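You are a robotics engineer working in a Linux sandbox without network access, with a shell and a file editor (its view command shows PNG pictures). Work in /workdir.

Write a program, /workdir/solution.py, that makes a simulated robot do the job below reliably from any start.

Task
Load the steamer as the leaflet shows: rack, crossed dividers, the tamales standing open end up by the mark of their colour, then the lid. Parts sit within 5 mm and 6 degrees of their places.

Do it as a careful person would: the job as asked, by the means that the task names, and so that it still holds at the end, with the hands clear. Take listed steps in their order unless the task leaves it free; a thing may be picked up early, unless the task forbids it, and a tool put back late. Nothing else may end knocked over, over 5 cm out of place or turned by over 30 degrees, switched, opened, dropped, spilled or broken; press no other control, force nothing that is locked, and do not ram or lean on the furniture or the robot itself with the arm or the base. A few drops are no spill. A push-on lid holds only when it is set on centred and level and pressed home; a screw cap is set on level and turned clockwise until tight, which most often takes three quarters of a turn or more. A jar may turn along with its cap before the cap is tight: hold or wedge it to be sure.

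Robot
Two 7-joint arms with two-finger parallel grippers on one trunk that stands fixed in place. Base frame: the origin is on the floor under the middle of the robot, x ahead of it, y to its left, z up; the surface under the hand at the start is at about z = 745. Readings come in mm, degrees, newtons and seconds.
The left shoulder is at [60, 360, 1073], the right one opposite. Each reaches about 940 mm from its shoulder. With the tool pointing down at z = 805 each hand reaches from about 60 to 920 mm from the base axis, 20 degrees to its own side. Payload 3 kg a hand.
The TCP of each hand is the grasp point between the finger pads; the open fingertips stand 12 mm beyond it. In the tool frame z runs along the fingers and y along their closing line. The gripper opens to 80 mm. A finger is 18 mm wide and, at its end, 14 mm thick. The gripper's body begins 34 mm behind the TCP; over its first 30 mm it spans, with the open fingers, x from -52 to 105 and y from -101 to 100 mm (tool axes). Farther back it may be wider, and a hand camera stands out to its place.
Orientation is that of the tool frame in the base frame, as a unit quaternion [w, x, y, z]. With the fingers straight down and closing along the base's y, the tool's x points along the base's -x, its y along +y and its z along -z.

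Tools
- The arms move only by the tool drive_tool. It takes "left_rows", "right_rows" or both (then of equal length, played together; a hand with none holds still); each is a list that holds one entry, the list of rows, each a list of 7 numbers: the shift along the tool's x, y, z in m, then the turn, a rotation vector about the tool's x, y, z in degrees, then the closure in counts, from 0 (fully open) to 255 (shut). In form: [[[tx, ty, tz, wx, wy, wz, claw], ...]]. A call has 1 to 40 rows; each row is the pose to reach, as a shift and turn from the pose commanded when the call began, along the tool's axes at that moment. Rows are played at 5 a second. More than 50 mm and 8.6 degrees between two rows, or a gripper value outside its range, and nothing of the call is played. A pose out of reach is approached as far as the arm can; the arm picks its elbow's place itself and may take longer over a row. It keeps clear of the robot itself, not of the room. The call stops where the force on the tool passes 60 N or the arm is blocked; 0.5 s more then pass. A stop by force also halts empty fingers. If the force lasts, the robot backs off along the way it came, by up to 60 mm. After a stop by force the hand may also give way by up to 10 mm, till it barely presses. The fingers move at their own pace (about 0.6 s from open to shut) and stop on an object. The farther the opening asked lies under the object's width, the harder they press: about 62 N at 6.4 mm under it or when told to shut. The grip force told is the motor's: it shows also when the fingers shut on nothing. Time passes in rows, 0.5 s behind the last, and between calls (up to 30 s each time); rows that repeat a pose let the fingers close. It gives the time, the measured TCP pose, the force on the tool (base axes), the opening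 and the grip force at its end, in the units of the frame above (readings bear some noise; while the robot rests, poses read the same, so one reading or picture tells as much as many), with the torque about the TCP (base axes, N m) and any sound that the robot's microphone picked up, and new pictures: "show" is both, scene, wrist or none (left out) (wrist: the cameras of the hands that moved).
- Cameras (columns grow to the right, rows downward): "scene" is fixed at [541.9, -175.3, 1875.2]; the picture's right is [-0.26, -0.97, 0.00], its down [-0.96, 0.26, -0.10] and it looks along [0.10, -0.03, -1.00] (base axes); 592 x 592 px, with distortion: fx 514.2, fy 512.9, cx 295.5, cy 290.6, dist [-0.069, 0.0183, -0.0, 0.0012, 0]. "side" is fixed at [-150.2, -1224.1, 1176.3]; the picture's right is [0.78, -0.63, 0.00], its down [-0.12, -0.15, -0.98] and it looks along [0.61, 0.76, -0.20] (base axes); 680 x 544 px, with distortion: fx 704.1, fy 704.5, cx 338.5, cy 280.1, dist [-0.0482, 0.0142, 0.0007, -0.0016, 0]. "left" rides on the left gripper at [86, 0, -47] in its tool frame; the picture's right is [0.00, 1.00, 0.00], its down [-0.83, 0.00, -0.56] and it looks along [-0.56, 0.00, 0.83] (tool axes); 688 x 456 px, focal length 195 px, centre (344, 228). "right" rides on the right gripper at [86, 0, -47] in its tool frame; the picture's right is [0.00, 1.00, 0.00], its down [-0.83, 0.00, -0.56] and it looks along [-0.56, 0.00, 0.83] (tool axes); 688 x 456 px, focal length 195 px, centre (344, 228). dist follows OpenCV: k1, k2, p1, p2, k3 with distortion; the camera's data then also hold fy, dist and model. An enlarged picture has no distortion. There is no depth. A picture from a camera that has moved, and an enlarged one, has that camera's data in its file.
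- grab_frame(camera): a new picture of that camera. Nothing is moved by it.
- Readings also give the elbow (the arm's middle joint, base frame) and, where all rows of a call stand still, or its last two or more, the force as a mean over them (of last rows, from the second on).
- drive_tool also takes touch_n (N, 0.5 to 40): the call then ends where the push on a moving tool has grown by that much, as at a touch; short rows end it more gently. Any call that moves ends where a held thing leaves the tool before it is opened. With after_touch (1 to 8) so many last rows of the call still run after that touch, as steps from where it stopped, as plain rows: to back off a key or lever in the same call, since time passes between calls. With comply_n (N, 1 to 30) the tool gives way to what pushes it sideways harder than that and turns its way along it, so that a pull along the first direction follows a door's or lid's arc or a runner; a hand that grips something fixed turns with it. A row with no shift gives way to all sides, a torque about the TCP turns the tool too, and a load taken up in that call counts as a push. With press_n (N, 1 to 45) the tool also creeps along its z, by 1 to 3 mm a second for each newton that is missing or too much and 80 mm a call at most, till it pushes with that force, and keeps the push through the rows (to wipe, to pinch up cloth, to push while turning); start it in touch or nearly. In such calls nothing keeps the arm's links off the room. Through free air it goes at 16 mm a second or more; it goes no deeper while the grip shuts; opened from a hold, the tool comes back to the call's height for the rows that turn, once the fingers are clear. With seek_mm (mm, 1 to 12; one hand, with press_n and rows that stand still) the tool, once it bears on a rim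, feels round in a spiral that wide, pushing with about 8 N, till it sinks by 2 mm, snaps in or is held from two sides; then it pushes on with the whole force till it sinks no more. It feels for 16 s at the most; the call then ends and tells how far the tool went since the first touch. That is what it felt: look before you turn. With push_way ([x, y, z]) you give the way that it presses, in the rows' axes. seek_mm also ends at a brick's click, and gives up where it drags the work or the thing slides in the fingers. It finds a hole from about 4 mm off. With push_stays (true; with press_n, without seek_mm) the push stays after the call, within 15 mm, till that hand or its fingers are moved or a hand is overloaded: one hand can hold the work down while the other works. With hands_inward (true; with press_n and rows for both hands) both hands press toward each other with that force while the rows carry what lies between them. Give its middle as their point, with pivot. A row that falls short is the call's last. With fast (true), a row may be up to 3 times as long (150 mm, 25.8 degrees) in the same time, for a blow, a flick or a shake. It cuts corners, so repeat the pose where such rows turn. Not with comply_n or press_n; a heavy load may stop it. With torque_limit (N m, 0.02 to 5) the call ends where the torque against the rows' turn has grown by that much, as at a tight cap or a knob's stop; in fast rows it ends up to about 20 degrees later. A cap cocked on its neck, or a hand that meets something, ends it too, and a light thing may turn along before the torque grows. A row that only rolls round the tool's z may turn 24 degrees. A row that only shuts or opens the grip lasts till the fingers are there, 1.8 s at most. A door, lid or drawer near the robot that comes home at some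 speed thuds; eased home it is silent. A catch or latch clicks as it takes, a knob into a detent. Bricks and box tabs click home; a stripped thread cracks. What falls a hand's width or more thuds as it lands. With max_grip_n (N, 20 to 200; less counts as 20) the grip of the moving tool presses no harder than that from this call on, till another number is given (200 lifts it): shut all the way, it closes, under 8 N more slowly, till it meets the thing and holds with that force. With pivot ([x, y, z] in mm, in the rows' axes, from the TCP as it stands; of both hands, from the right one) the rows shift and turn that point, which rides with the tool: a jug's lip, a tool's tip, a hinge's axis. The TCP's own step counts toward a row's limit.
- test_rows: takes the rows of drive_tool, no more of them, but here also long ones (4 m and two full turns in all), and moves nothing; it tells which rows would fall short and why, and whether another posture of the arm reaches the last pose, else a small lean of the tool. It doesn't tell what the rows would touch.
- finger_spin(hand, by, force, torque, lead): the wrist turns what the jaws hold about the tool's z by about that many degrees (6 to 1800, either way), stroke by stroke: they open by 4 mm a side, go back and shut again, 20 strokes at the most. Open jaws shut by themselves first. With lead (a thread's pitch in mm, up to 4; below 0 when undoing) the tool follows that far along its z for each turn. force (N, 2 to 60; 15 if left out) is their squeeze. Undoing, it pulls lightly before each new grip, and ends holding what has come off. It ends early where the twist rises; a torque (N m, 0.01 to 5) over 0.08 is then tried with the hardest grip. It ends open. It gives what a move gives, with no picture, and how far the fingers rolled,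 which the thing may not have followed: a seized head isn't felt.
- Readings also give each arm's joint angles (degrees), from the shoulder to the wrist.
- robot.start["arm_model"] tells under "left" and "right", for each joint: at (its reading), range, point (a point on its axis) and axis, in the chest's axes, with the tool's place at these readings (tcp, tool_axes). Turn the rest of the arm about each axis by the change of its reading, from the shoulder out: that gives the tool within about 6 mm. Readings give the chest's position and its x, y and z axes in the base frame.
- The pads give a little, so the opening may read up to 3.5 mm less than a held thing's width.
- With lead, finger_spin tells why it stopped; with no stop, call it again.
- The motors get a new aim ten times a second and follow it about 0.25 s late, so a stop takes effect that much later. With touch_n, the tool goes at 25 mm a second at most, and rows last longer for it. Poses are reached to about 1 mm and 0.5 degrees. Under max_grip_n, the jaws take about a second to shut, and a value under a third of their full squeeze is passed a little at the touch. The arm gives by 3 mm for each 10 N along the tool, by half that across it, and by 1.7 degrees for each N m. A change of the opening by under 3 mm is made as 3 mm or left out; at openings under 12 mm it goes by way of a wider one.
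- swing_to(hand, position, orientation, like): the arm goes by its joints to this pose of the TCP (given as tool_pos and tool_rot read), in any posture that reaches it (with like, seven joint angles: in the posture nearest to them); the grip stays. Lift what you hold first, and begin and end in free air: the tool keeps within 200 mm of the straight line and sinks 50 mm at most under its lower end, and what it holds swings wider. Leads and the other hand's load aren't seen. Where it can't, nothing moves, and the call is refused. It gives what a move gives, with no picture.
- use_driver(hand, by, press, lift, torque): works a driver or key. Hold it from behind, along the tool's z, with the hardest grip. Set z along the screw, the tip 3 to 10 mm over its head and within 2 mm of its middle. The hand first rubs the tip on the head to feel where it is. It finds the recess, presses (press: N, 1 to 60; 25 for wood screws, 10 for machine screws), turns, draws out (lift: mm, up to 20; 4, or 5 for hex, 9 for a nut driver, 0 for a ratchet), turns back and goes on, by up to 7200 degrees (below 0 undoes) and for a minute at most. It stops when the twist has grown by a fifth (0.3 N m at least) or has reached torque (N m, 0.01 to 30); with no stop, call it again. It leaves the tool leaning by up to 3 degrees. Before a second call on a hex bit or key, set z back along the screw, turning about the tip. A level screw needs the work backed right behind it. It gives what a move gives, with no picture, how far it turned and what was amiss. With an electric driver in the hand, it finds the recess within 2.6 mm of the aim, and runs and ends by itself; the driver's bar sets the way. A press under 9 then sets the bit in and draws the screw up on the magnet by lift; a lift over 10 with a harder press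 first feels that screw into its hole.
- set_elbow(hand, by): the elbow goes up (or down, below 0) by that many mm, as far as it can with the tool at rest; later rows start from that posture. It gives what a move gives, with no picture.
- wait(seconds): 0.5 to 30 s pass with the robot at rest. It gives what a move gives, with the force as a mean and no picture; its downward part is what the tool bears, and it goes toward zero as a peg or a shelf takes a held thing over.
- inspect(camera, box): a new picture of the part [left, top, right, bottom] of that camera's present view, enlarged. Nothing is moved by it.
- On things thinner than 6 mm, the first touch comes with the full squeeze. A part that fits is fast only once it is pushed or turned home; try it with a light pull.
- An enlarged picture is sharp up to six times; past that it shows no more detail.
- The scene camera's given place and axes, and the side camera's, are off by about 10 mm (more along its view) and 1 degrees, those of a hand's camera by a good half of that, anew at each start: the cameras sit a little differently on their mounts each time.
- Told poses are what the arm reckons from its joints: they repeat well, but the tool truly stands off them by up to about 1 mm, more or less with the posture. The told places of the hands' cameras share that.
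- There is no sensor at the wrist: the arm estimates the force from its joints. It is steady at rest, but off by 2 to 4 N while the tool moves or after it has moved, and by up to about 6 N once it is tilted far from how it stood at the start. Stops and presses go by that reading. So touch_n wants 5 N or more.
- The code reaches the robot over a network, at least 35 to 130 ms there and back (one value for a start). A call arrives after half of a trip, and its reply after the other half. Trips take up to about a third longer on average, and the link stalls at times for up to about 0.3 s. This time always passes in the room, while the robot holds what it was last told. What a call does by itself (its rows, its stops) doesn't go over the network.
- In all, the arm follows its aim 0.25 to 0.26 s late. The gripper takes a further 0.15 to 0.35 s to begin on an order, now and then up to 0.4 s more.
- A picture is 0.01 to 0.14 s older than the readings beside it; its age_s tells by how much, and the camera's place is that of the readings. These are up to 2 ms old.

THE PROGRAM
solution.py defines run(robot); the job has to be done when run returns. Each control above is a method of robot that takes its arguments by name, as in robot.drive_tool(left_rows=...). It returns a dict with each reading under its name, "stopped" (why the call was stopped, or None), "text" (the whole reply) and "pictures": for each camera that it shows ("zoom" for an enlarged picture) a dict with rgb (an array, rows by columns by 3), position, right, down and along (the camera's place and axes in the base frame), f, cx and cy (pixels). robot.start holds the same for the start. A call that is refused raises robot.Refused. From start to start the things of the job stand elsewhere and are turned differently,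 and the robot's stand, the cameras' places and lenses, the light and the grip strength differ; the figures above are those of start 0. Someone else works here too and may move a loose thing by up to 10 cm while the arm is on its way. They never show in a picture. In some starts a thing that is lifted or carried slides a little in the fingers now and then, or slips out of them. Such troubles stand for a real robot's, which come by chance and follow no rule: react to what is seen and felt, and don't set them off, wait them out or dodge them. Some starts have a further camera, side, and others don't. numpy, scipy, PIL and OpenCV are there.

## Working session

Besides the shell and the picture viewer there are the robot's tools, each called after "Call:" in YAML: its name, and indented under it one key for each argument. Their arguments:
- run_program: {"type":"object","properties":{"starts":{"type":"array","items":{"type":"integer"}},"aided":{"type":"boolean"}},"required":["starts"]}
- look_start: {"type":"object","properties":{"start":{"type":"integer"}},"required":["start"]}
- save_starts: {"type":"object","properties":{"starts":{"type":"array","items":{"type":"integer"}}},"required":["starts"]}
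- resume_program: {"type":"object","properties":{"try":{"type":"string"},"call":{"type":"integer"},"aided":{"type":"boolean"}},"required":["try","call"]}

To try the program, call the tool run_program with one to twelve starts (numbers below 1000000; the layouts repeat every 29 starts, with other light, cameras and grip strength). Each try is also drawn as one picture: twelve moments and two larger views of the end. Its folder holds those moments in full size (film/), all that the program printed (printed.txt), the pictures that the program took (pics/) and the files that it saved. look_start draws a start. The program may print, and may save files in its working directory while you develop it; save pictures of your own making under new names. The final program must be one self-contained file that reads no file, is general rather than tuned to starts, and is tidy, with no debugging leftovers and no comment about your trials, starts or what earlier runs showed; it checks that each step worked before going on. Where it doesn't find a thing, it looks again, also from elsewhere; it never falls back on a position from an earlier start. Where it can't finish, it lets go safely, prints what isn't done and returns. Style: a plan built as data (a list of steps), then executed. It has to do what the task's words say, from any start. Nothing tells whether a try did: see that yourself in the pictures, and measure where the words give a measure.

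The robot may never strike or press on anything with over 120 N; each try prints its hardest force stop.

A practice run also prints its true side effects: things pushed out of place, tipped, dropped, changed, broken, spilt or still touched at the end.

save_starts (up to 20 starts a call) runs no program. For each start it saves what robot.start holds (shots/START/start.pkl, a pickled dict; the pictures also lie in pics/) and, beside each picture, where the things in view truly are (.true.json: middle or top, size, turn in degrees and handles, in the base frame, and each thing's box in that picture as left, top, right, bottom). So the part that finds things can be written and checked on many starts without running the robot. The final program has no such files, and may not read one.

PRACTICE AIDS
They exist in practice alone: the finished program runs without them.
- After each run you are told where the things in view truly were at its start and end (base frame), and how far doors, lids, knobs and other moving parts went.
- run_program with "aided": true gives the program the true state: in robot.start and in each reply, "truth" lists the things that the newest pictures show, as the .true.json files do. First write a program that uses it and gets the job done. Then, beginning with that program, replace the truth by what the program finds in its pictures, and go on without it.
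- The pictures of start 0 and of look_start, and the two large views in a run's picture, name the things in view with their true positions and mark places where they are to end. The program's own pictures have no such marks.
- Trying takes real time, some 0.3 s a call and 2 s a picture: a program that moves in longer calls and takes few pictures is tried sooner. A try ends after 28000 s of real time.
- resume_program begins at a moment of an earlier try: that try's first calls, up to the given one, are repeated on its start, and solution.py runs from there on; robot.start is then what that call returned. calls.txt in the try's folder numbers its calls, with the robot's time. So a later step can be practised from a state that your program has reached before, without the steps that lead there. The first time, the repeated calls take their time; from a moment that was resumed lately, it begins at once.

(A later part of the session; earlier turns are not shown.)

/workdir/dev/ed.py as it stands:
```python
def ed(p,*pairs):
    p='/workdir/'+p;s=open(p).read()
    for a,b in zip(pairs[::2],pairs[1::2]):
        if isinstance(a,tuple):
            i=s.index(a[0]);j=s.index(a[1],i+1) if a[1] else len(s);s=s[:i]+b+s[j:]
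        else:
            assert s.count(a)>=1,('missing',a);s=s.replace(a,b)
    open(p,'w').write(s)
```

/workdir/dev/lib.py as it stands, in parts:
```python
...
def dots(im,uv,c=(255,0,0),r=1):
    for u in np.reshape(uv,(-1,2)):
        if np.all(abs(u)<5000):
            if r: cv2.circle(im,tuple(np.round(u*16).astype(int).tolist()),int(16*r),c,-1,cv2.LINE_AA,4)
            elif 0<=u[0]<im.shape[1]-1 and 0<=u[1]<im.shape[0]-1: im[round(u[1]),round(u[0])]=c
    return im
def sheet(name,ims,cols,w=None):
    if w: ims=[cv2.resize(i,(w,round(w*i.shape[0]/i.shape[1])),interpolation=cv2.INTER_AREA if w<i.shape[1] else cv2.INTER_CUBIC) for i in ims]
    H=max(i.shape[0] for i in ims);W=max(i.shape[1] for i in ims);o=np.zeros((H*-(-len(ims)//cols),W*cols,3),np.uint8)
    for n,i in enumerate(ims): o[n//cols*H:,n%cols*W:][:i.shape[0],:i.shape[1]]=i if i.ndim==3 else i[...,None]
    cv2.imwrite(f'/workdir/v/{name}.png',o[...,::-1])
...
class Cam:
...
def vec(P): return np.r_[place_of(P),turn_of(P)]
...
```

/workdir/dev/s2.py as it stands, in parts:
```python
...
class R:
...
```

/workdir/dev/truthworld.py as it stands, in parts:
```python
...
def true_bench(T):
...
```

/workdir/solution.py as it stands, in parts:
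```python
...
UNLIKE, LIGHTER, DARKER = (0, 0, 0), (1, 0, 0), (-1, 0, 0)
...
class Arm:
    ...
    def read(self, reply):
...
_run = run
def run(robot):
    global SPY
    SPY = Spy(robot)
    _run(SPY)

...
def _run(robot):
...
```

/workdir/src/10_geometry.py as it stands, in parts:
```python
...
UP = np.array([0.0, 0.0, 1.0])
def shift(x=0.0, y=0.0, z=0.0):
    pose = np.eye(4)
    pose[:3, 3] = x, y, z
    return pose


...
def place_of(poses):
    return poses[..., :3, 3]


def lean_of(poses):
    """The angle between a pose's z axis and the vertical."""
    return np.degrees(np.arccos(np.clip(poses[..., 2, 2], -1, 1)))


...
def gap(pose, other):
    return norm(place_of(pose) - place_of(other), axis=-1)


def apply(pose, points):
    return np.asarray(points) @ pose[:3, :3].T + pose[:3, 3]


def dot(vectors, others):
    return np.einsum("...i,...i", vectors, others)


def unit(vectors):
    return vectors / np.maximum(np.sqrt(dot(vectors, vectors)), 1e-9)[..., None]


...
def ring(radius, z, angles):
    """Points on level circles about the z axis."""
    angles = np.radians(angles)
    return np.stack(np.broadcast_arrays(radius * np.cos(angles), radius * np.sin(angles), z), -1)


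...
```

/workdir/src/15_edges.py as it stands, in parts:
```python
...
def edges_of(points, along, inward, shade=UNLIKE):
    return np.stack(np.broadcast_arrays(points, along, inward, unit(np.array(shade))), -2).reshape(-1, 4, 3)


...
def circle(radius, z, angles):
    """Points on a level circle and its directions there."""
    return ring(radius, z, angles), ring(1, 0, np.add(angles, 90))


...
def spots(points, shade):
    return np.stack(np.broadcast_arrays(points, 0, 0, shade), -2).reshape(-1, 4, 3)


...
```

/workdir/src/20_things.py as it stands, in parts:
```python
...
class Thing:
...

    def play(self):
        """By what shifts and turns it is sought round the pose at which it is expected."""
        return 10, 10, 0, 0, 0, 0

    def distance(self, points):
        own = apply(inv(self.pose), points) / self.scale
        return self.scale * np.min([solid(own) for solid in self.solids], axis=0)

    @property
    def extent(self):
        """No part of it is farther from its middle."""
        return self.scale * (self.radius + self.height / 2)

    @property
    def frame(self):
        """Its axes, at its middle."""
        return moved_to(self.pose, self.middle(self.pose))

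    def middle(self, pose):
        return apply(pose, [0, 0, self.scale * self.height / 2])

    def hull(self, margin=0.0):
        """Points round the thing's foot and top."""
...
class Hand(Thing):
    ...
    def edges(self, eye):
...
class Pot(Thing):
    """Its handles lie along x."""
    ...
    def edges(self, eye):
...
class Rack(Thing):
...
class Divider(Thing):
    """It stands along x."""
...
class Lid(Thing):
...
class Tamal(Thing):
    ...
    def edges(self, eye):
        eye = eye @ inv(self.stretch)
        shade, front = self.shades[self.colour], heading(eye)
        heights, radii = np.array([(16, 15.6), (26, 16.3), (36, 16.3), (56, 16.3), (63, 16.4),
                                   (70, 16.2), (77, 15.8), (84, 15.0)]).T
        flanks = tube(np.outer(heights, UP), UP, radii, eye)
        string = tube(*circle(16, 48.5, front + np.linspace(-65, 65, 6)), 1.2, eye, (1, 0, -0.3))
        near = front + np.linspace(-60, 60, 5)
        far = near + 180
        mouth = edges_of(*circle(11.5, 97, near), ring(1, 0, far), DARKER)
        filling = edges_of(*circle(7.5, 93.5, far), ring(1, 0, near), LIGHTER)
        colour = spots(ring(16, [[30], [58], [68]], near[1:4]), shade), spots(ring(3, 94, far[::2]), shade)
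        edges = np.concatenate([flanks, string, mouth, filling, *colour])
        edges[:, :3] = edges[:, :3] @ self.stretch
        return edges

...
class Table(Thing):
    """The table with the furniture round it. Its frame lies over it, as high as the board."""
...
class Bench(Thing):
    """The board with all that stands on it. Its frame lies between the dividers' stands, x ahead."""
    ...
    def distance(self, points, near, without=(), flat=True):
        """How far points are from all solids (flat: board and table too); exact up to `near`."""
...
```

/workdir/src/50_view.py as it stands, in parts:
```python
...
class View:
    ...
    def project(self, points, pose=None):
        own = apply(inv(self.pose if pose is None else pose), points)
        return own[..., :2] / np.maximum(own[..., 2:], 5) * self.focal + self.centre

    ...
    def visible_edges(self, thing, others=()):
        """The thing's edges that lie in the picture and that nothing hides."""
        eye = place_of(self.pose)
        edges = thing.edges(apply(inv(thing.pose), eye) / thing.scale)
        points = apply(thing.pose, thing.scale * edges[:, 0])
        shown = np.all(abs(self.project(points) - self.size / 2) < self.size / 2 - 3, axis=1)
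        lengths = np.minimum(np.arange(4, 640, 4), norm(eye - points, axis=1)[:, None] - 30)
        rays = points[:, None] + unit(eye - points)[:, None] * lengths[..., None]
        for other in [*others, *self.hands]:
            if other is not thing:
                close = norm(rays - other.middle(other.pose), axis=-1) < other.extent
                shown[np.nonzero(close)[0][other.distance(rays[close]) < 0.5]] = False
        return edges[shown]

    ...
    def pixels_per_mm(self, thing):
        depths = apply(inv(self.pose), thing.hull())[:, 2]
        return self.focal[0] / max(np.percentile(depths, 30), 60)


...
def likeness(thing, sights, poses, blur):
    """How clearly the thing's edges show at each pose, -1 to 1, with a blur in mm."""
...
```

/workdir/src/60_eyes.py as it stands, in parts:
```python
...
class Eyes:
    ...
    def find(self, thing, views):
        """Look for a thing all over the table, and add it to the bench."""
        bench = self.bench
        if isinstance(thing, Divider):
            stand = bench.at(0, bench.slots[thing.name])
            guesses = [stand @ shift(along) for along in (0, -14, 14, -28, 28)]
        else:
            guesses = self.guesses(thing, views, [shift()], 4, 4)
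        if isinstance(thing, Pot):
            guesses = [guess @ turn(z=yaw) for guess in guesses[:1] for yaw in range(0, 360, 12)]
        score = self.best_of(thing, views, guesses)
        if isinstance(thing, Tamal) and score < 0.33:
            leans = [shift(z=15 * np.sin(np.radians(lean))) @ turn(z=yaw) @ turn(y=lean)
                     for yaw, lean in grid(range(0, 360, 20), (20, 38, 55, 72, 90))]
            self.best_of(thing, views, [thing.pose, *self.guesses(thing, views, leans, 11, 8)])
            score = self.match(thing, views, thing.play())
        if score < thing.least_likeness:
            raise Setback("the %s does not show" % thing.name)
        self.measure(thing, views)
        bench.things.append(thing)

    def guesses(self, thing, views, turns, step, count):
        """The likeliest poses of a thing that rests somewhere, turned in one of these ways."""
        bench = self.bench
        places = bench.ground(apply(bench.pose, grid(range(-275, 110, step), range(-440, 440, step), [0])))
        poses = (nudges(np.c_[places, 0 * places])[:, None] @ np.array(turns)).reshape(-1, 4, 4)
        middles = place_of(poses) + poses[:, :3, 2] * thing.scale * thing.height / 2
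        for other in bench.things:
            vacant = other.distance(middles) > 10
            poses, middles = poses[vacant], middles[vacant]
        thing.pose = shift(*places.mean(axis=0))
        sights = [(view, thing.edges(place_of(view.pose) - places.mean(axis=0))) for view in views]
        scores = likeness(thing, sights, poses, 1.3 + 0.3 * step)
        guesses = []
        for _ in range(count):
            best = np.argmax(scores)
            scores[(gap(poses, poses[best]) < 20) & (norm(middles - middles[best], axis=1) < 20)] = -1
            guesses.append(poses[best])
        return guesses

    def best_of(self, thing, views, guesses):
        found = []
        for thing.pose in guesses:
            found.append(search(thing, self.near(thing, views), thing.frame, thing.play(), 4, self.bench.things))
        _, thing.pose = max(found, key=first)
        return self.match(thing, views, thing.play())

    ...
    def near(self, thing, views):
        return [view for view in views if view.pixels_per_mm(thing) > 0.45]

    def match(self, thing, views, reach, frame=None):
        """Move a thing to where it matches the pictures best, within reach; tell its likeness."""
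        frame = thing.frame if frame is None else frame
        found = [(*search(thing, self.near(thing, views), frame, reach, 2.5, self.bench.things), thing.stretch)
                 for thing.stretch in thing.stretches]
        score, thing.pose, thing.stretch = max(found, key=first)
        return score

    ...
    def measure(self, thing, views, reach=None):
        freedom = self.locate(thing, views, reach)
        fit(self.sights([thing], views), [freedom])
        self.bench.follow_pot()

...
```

```bash
cd /workdir/dev; export OMP_NUM_THREADS=1; python3 - <<'E'
from ed import ed
ed('src/60_eyes.py',('        middles = place_of(poses) + poses[:, :3, 2]','    def best_of'),'''        for other in bench.things:
            poses = poses[other.distance(thing.middle(poses)) > 10]
        thing.pose = shift(*places.mean(axis=0))
        for every in (7, 1):  # sift by a few edges first
            sights = [(view, thing.edges(place_of(view.pose) - place_of(thing.pose))[index % every::every])
                      for index, view in enumerate(views)]
            poses = poses[np.argsort(-likeness(thing, sights, poses, 1.3 + 0.3 * step))[:len(poses) // 12]]
        guesses = []
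        while len(poses) and len(guesses) < count:
            guesses.append(poses[0])
            middles = thing.middle(poses)
            poses = poses[(gap(poses, poses[0]) > 20) | (norm(middles - middles[0], axis=1) > 20)]
        return guesses

''','score < 0.33','score < 0.27')
ed('src/20_things.py','''    def middle(self, pose):
        return apply(pose, [0, 0, self.scale * self.height / 2])''','''    def middle(self, poses):
        return place_of(poses) + poses[..., :3, 2] * self.scale * self.height / 2''')
ed('src/50_view.py',('        lengths = np.minimum(np.arange(4, 640, 4)','        return edges[shown]'),'''        ways, lengths = unit(eye - points), norm(eye - points, axis=1) - 30
        for other in [*others, *self.hands]:
            toward = other.middle(other.pose) - points
            close = np.flatnonzero(shown & (norm(np.cross(toward, ways), axis=1) < other.extent))
            if len(close) and other is not thing:
                depths = dot(toward, ways)[close, None] + np.arange(-other.extent, other.extent, 3)
                rays = points[close, None] + ways[close, None] * np.clip(depths, 4, lengths[close, None])[..., None]
                shown[close] = other.distance(rays.reshape(-1, 3)).reshape(len(close), -1).min(axis=1) > 0.5
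''')
E
timeout 570 python3 s2.py
```

```text
29 22s low 0.41 [0.4 1.5 1.6] 0/0 upp 0.40 [ 0.3 -0.3  1.4] 0/0 min 0.36 med 0.41 err [-0.6  0.7  1.4] [0.3 0.5 0.4] cast [0.22 0.18] [-0.8  2.3] [-0.8  0.6]
30 54s low 0.41 [0.1 1.4 1.3] 0/0 upp 0.36 [1.6 1.7 1.7] 0/0 pin 0.26 [0.5 3.9 3.6] 37/53 min 0.30 med 0.40 err [0.  0.  0.8] [0.4 0.3 0.3] cast [-0.1   0.09] [0.3 0.5] [-0.6  0.1]
36 22s low 0.43 [0.3 1.7 0.1] 0/0 upp 0.39 [-0.4 -0.5  0.1] 0/0 min 0.35 med 0.39 err [-1.1 -0.2  0.1] [0.4 0.8 0.1] cast [-0.11  0.03] [0.2 1.6] [-0.   0.7]
39 55s low 0.38 [0.3 1.5 0.2] 0/0 upp 0.35 [0.7 1.2 0.1] 0/0 pin 0.35 [-0.3 -0.6  1.5] 35/35 min 0.34 med 0.39 err [-0.2  0.3  1. ] [0.4 0.4 0.3] cast [-0.1   0.04] [ 0.3 -0.4] [0.4 0.4]
45 54s low 0.41 [-0.2  1.9  1.2] 0/0 upp 0.38 [0.5 2.2 1.3] 0/0 pin 0.34 [ 0.7 -0.2  0.9] 51/50 min 0.31 med 0.41 err [-0.4  0.4  1.1] [0.3 0.5 0.1] cast [0.   0.02] [0.2 1.2] [0.1 0.1]
47 54s low 0.40 [ 0.  -0.3  1.6] 0/0 upp 0.40 [0.5 0.7 1.6] 0/0 pin 0.40 [ 0.3 -0.8  1.4] 32/31 min 0.31 med 0.38 err [-0.2 -0.3  1.2] [0.3 0.4 0.1] cast [0.04 0.  ] [0.4 0.7] [0.4 0.3]
48 22s low 0.36 [0.6 1.1 0.5] 0/0 upp 0.32 [1.6 1.7 0.5] 0/0 min 0.38 med 0.43 err [1.  0.4 1.4] [0.3 0.5 0.2] cast [-0.07 -0.11] [0.  0.8] [1.3 0.4]
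50 22s low 0.41 [1.  0.2 1.4] 0/0 upp 0.37 [1.2 0.2 1.5] 0/0 min 0.36 med 0.42 err [-0.  -0.3  1.4] [0.3 0.5 0.3] cast [-0.13 -0.1 ] [ 0.2 -0.4] [-0.3  0.1]
51 22s low 0.39 [1.2 1.9 0.8] 0/0 upp 0.35 [ 0.3 -0.3  1. ] 0/0 min 0.32 med 0.40 err [-0.2  0.3  0.6] [0.5 1.  0.1] cast [-0.05 -0.12] [-0.4  3. ] [0.3 0.9]
52 23s low 0.41 [ 0.4 -0.5  0.3] 0/0 upp 0.37 [0.1 0.1 0.4] 0/0 min 0.35 med 0.42 err [-0.4 -0.8  0.1] [0.3 0.4 0.1] cast [ 0.09 -0.07] [ 0.1 -0. ] [0.2 0.7]
53 54s low 0.43 [0.2 1.3 1.3] 0/0 upp 0.36 [0.3 2.4 1.6] 0/0 pin 0.30 [0.1 1.1 3.5] 49/53 min 0.32 med 0.39 err [0.  0.4 2.2] [0.2 0.3 0.3] cast [-0.07 -0.03] [-0.3  1.1] [ 0.9 -0.1]
57 66s low 0.41 [-0.8  0.9  0.7] 0/0 upp 0.38 [-0.3  0.7  1.2] 0/0 pin 0.26 [0.1 3.3 2.1] 50/61 min 0.28 med 0.39 err [-1.6 -0.   0.6] [0.5 0.5 0.4] cast [0.01 0.  ] [-0.9  1.7] [-1.2  0.5]
```

```bash
cd /workdir/dev; export OMP_NUM_THREADS=1; cat > s6.py <<'E'
from s2 import *
def load(n):
    run=f'028_start{n}';r=R(run);E=Eyes(r,{});E.cameras.update(left=Cam('left'),right=Cam('right'));tb=true_bench(r.P[0]['truth'])
    C,bp,k,P=pickle.load(open(f'/workdir/runs/{run}/cal.pk','rb'))
    for c,(p,ca) in C.items(): E.cameras[c].pose=p;E.cameras[c].cast=ca
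    b=E.bench=Bench(Table('table',bp,1.),k)
    b.things=[Pot('pot',P[0],k),Rack('rack',P[1],k),Lid('lid',P[2],k),Divider('lower divider',P[3],k),Divider('upper divider',P[4],k)]+[Tamal(c,p,k) for c,p in zip(3*list(Pot.marks),P[5:])]
    return E,tb,[view(p,E.cameras) for p in r.P],r
if __name__=='__main__':
  ims=[]
  for n in (30,57,53):
    E,tb,V,r=load(n);t=max(E.bench.things,key=lambda t:lean_of(t.pose));o=max(tb.things,key=lambda t:lean_of(t.pose))
    print([ {k:v for k,v in x.items() if k!='box'} for x in r.P[0]['truth'] if x['tilt']>12],vec(inv(E.bench.pose)@t.pose))
    for i in (5,6,7,9):
        v=V[i];z=4;im=cv2.resize(v.rgb,None,fx=z,fy=z,interpolation=cv2.INTER_CUBIC)
        for th,c in((t,(0,255,255)),(o,(0,255,0))): dots(im,(v.project(apply(th.pose,np.outer(np.linspace(0,103*th.scale,11),UP)))+.5)*z-.5,c,2)
        c=(v.project(t.middle(t.pose))*z);h=int(85*z*v.pixels_per_mm(t));ims.append(cv2.getRectSubPix(im,(2*h,2*h),tuple(c.tolist())))
  sheet('b3',ims,4,340)
E
python3 s6.py
```

```text
[{'name': 'pink tamal', 'centre': [764.0, 222.0, 789.0], 'size': [33.0, 33.0, 103.0], 'yaw': -71.0, 'tilt': 53, 'foot_top_z': [741.0, 836.0]}] [-127.15  385.04   -5.41  -31.02   29.44   99.52]
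[{'name': 'pink tamal', 'centre': [793.0, 269.0, 774.0], 'size': [33.0, 33.0, 103.0], 'yaw': -68.0, 'tilt': 61, 'foot_top_z': [731.0, 816.0]}] [-55.42 373.24  -4.12 -38.93  41.3   96.11]
[{'name': 'pink tamal', 'centre': [769.0, 302.0, 793.0], 'size': [33.0, 33.0, 103.0], 'yaw': -159.0, 'tilt': 53, 'foot_top_z': [745.0, 842.0]}] [-58.51 372.7    0.23 -33.28  47.02 104.44]
```

View /workdir/v/b3.png

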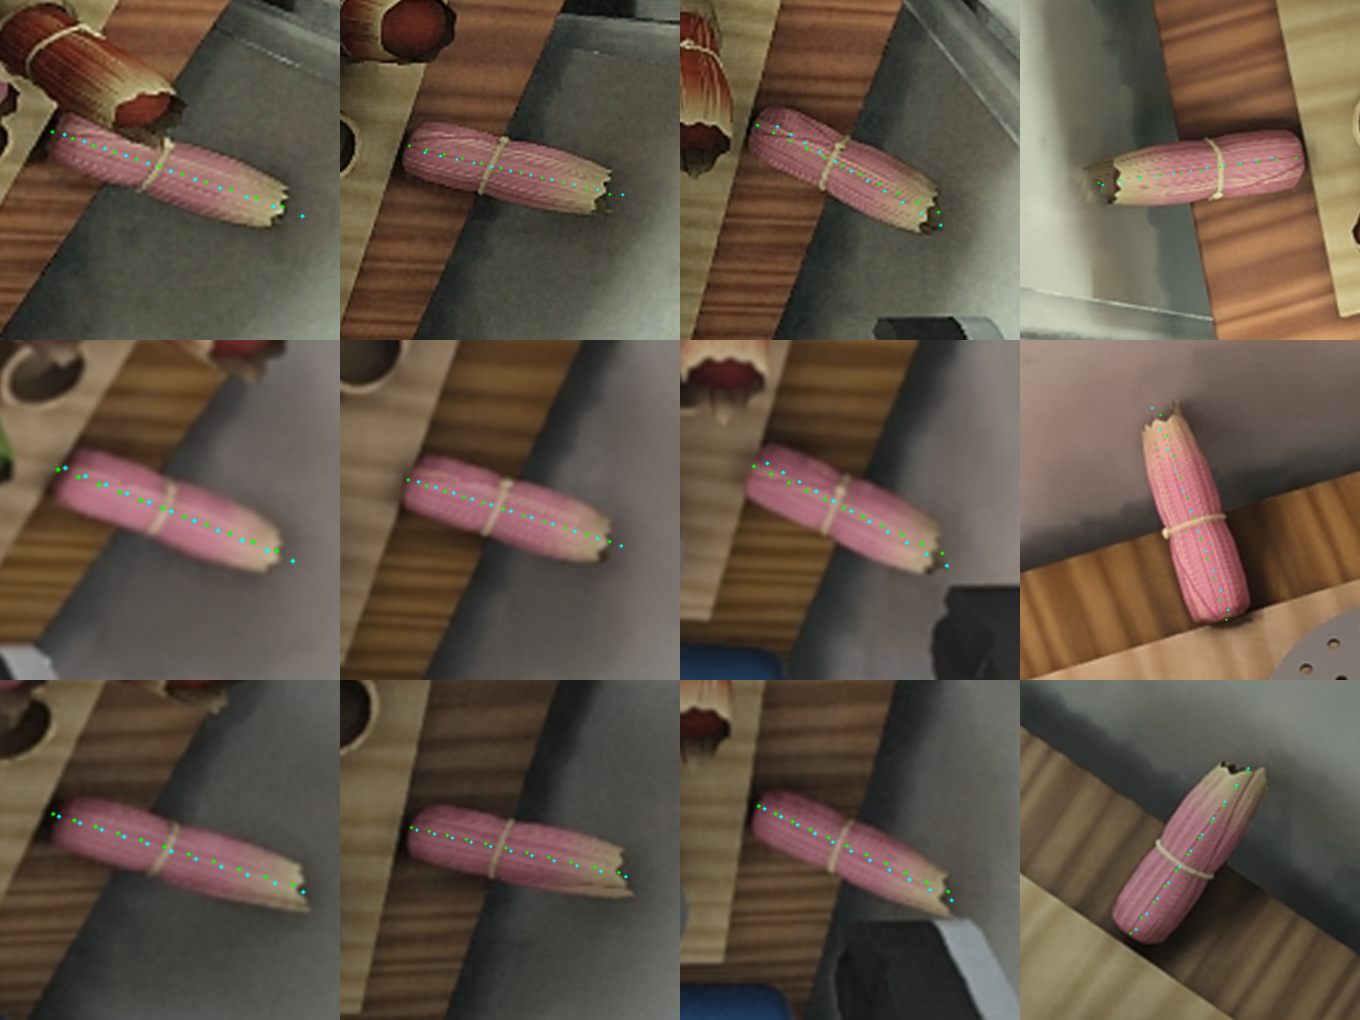

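```bash
cd /workdir/dev; export OMP_NUM_THREADS=1; python3 - <<'E'
from ed import ed
ed('src/20_things.py',('        mouth = edges_of(*circle(11.5','        edges[:, :3] = edges'),'''        mouth = edges_of(*circle(11.5, 97, near), ring(1, 1, far), DARKER)
        parts = [flanks, string, mouth, spots(ring(16, [[30], [58], [68]], near[1:4]), shade)]
        if unit(eye - 97 * UP)[2] > 0.5:  # the filling shows
            parts += [edges_of(*circle(7.5, 93.5, far), ring(1, 0, near), LIGHTER), spots(ring(3, 94, far[::2]), shade)]
        if self.fallen:  # its foot shows
            parts.append(edges_of(*circle(12.5, 1, near if eye[2] > 0 else far), 50 * UP - ring(12, 0, near)))
        edges = np.concatenate(parts)
''','''    def play(self):
        return super().play() if lean_of(self.pose) < 4 else (9, 9, 9, 10, 10, 0)
''','''    @property
    def fallen(self):
        return lean_of(self.pose) > 12

    def play(self):
        return super().play() if lean_of(self.pose) < 4 else (6, 6, 6, 14, 14, 0)
''')
E
cat > s7.py <<'E'
from s6 import *
def one(n):
    E,tb,V,r=load(n);t=max(E.bench.things,key=lambda t:lean_of(t.pose));o=max(tb.things,key=lambda t:lean_of(t.pose));E.bench.things.remove(t);views=[V[i] for i in(1,2,3,5,6,7,9,10)];t0=time.time()
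    E.find(t,views);a=f'{n} {time.time()-t0:.0f}s {err(t,tb)[0]} {lean_of(t.pose):.0f}/{lean_of(o.pose):.0f}'
    E.measure(t,views);return a+f' again {err(t,tb)[0]} {lean_of(t.pose):.0f} {E.match(t,views,(1,1,0,0,0,0)):.2f}'
from multiprocessing import Pool
for r in Pool(2).imap(one,(30,39,45,47,53,57)): print(r)
E
python3 s7.py
```

```text
30 18s [-0.11 -0.78  2.45] 50/53 again [-0.24 -0.95  2.82] 50 0.40
39 22s [ 0.02 -0.17  1.54] 36/35 again [ 0.06 -0.11  1.52] 36 0.41
45 22s [0.33 0.22 2.15] 50/50 again [0.44 0.39 1.96] 51 0.41
47 20s [ 0.43 -0.29  1.34] 32/31 again [ 0.3  -0.37  1.66] 32 0.41
53 18s [0.01 0.32 3.57] 50/53 again [0.02 0.29 3.52] 50 0.41
57 18s [-1.25 -0.35  1.93] 61/61 again [-1.24 -0.19  1.9 ] 62 0.36
```

```bash
cd /workdir; ls runs/015_start0 | grep -v '^p0' ; grep -n "squeeze" runs/015_start0/*.py | head -20; ls runs/027_start90 runs/026_start90 runs/025_start90 runs/024_start90| grep -v '^p0'; cat dev/e3.py | head -80
```

```text
calls.txt
film
film.png
log.txt
pics
printed.txt
solution.py
136:    squeeze = 200                  # N at the most
216:    squeeze = 20
575:    def grip(self, squeeze):
577:        self.drive([self.aim] * 2, max_grip_n=squeeze)
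800:        arm.grip(pot.squeeze)
832:        arm.grip(thing.squeeze)
runs/024_start90:
calls.txt
film
film.png
log.txt
pics
printed.txt
solution.py

runs/025_start90:
calls.txt
film
film.png
log.txt
pics
printed.txt
solution.py

runs/026_start90:
calls.txt
film
film.png
printed.txt
solution.py

runs/027_start90:
calls.txt
film
film.png
log.txt
pics
printed.txt
solution.py
def run(robot):
    R=Arm(robot,'right');t0=time.time()
    P=np.array([795,-249,0.])
    def slide(P,d):
        R.move(P+[-84,0,1000],att(90),width=25)
        R.move(P+[-84,0,940]);R.move(P+[-84,0,898],step=20,touch_n=8);R.move(width=0,max_grip_n=200,tag='rim')
        R.move(R.p+[*d,0],step=6,touch_n=20,tag='slide')
        R.move(width=25);R.up(80)
        t=T(robot,'pot','right')[0];return np.array([*t['centre'][:2],0]),t['yaw']
    for nm,c,yaw,d in (('lower',[838,-141,0.],180,(-95,-35)),('upper',[826,-399,0.],270,(0,40))):
        P0=P;P,py=slide(P,d);yaw+=py
        if np.linalg.norm(P-P0)<20: break
        G=att(177,18);off=np.array([-10.,0,0]);tip=Rz(-3)@off+[0,0,848-13]-G[:,2]*12
        R.move(c+tip+[0,0,130],G,width=25)
        R.move(c+tip+[0,0,40],touch_n=8);snap(robot,'right',nm+'0',arm=R)
        R.move(c+tip,step=15,touch_n=8);R.move(width=0,tag='grip')
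        R.up(175,step=25,tag='up');T(robot,nm,'right')
        D=Rz(yaw-177)
        R.move(P+D@tip+[0,0,165],D@G)
        R.move(P+D@tip+[0,0,155],D@G,tag='over')
        snap(robot,'right',nm+'1',arm=R);T(robot,nm,'right')
        R.move(P+D@tip+[0,0,130],step=6,touch_n=6,tag='in')
        snap(robot,'right',nm+'2',arm=R);snap(robot,'right',nm+'2z',[200,80,488,280],arm=R)
        R.move(P+D@tip+[0,0,34],step=6,touch_n=6,tag='insert')
        snap(robot,'right',nm+'3',arm=R);T(robot,nm,'right')
        R.move(width=14);R.up(100);T(robot,'er ','right')
    R.move([560,-480,1050],att(100))
    zoom_at(robot,'scene',P+[0,0,850],60,'pot');print(time.time()-t0)
```

```bash
cd /workdir; for r in 014_start28 015_start18 015_start24 015_start0; do echo $r; grep -E " grip " runs/$r/log.txt | sed -E 's/.* w ([0-9.]+) .*/\1/' | tr '\n' ' '; echo; done; tail -60 runs/027_start90/solution.py | head -5 >/dev/null; python3 - <<'E'
s=open('/workdir/runs/027_start90/solution.py').read();print(s[s.rindex('_run(SPY)'):][:3000])
E
cat runs/027_start90/printed.txt | cut -c1-220 | head -40
```

```text
014_start28
3.6 1.8 1.8 22.0 21.6 20.9 21.6 21.2 20.9 20.9 20.5 22.7 20.5 20.5 20.5 20.2 20.2 20.2 20.2 23.0 22.0 20.9 19.8 19.1 19.1 18.7 18.4 18.4 18.7 18.4 18.4 18.0 18.0 18.0 18.0 18.0 18.0 18.0 18.0 18.4 18.0 18.0 18.0 22.7 23.4 
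015_start18
4.2 14.8 2.1 1.8 20.8 
015_start24
3.1 13.9 13.9 
015_start0
2.9 
_run(SPY)
def _run(robot):
    job = Job(robot); R = robot.robot
    seen = {(t['name'], tuple(t['centre'])): t for t in robot.start['truth']}
    job.bench = job.eyes.bench = b = true_bench(list(seen.values()))
    rng = np.random.default_rng(int(robot.start['pictures']['left']['rgb'].sum()))
    def row(ws):
        r = R.drive_tool(**{side + '_rows': [[[0,0,0,0,0,0,255*(1-w/80)] for w in ws]]}); arm.read(r)
        if r['stopped']: arm.aim = moved_to(arm.aim, place_of(arm.pose))
        return rd(r)
    def rd(r): return r[side + '_gripper_width'], r[side + '_finger_force'], 'S' if r['stopped'] else ''
    def close(w): return [row([w])] + [rd(R.wait(seconds=.5)) for j in range(2)]
    def fmt(o): return ' '.join('%.1f/%.1f%s' % x for x in o)
    side = 'right'; arm = job.use(side); arm.robot = R; arm.rise(b); kp = row([0]*3)[1] / 4; print('kp %.1f' % kp)
    for n, t in enumerate([t for t in b.things if 'tamal' in t.name and apply(inv(b.pose), place_of(t.pose))[1] * MIRROR[side] < 0 and lean_of(t.pose) < 5]):
        cc, p = best_holds(b, side, t, t.pose[None], t.from_above(10, 20 * (n % 2)), 44, 0)
        if cc[0] == np.inf: continue
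        arm.open_to(42); arm.travel(b, p[0]); arm.settle(p[0])
        w = round(2 * 26 * b.scale) / 2 + .5; fs = {}
        for i in range(30):
            off = rng.normal(0, .4); arm.opening = w + rng.choice([4, 14]); arm.drive([arm.aim, p[0] @ shift(y=off)])
            o = close(w); f = np.mean([x[1] for x in o[1:]]); note(n, w, arm.opening - w, '%.1f' % off, fmt(o))
            if max(x[1] for x in o) > kp * .9 or o[0][2] or (f < .6 and max(fs.get(w, [0])) > 1.8): print('  !', i, w, arm.opening - w, '%.1f' % off, fmt(o)); break
            fs.setdefault(w, []).append(f)
            if np.mean(fs[w]) < .24 * kp: w -= .5
        else:
            arm.opening = w; o = []
            for d in (shift(y=4), shift(), shift(y=-4), shift()):
                arm.drive([p[0] @ d]); o.append(rd(R.wait(seconds=.5)))
            print('  pry', fmt(o))
        print(t.name[0], *['%.1f: %dx %.1f-%.1f' % (w, len(f), min(f), max(f)) for w, f in fs.items()])
        arm.opening = 42; row([42] * 3)
    arm.rise(b)

kp 12.1
  ! 2 26.5 4.0 -0.5 26.6/1.2S 26.6/1.8 26.6/1.3
g 27.0: 1x 0.9-0.9 26.5: 1x 7.9-7.9
  ! 4 26.5 4.0 -0.6 26.6/1.3S 26.6/1.9 26.6/1.9
g 27.0: 1x 1.4-1.4 26.5: 3x 2.1-7.4
  ! 2 26.5 14.0 -0.6 26.6/1.9S 26.6/1.1 26.6/1.5
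r 27.0: 1x 1.3-1.3 26.5: 1x 7.7-7.7
  ! 6 26.5 4.0 0.4 20.2/20.9S 26.5/0.1 26.5/0.1
p 27.0: 1x 1.4-1.4 26.5: 5x 2.0-7.4
  ! 18 22.5 4.0 -0.2 22.5/2.3S 22.5/1.3 22.5/2.5
y 27.0: 1x 0.3-0.3 26.5: 1x 0.1-0.1 26.0: 1x 0.1-0.1 25.5: 1x 0.0-0.0 25.0: 1x 0.1-0.1 24.5: 1x 0.2-0.2 24.0: 1x 0.1-0.1 23.5: 1x 0.2-0.2 23.0: 1x 1.5-1.5 22.5: 9x 1.8-8.2
  ! 3 26.5 4.0 0.1 26.3/0.1 26.3/0.1 26.3/0.0
y 27.0: 1x 1.7-1.7 26.5: 2x 2.2-7.4
```

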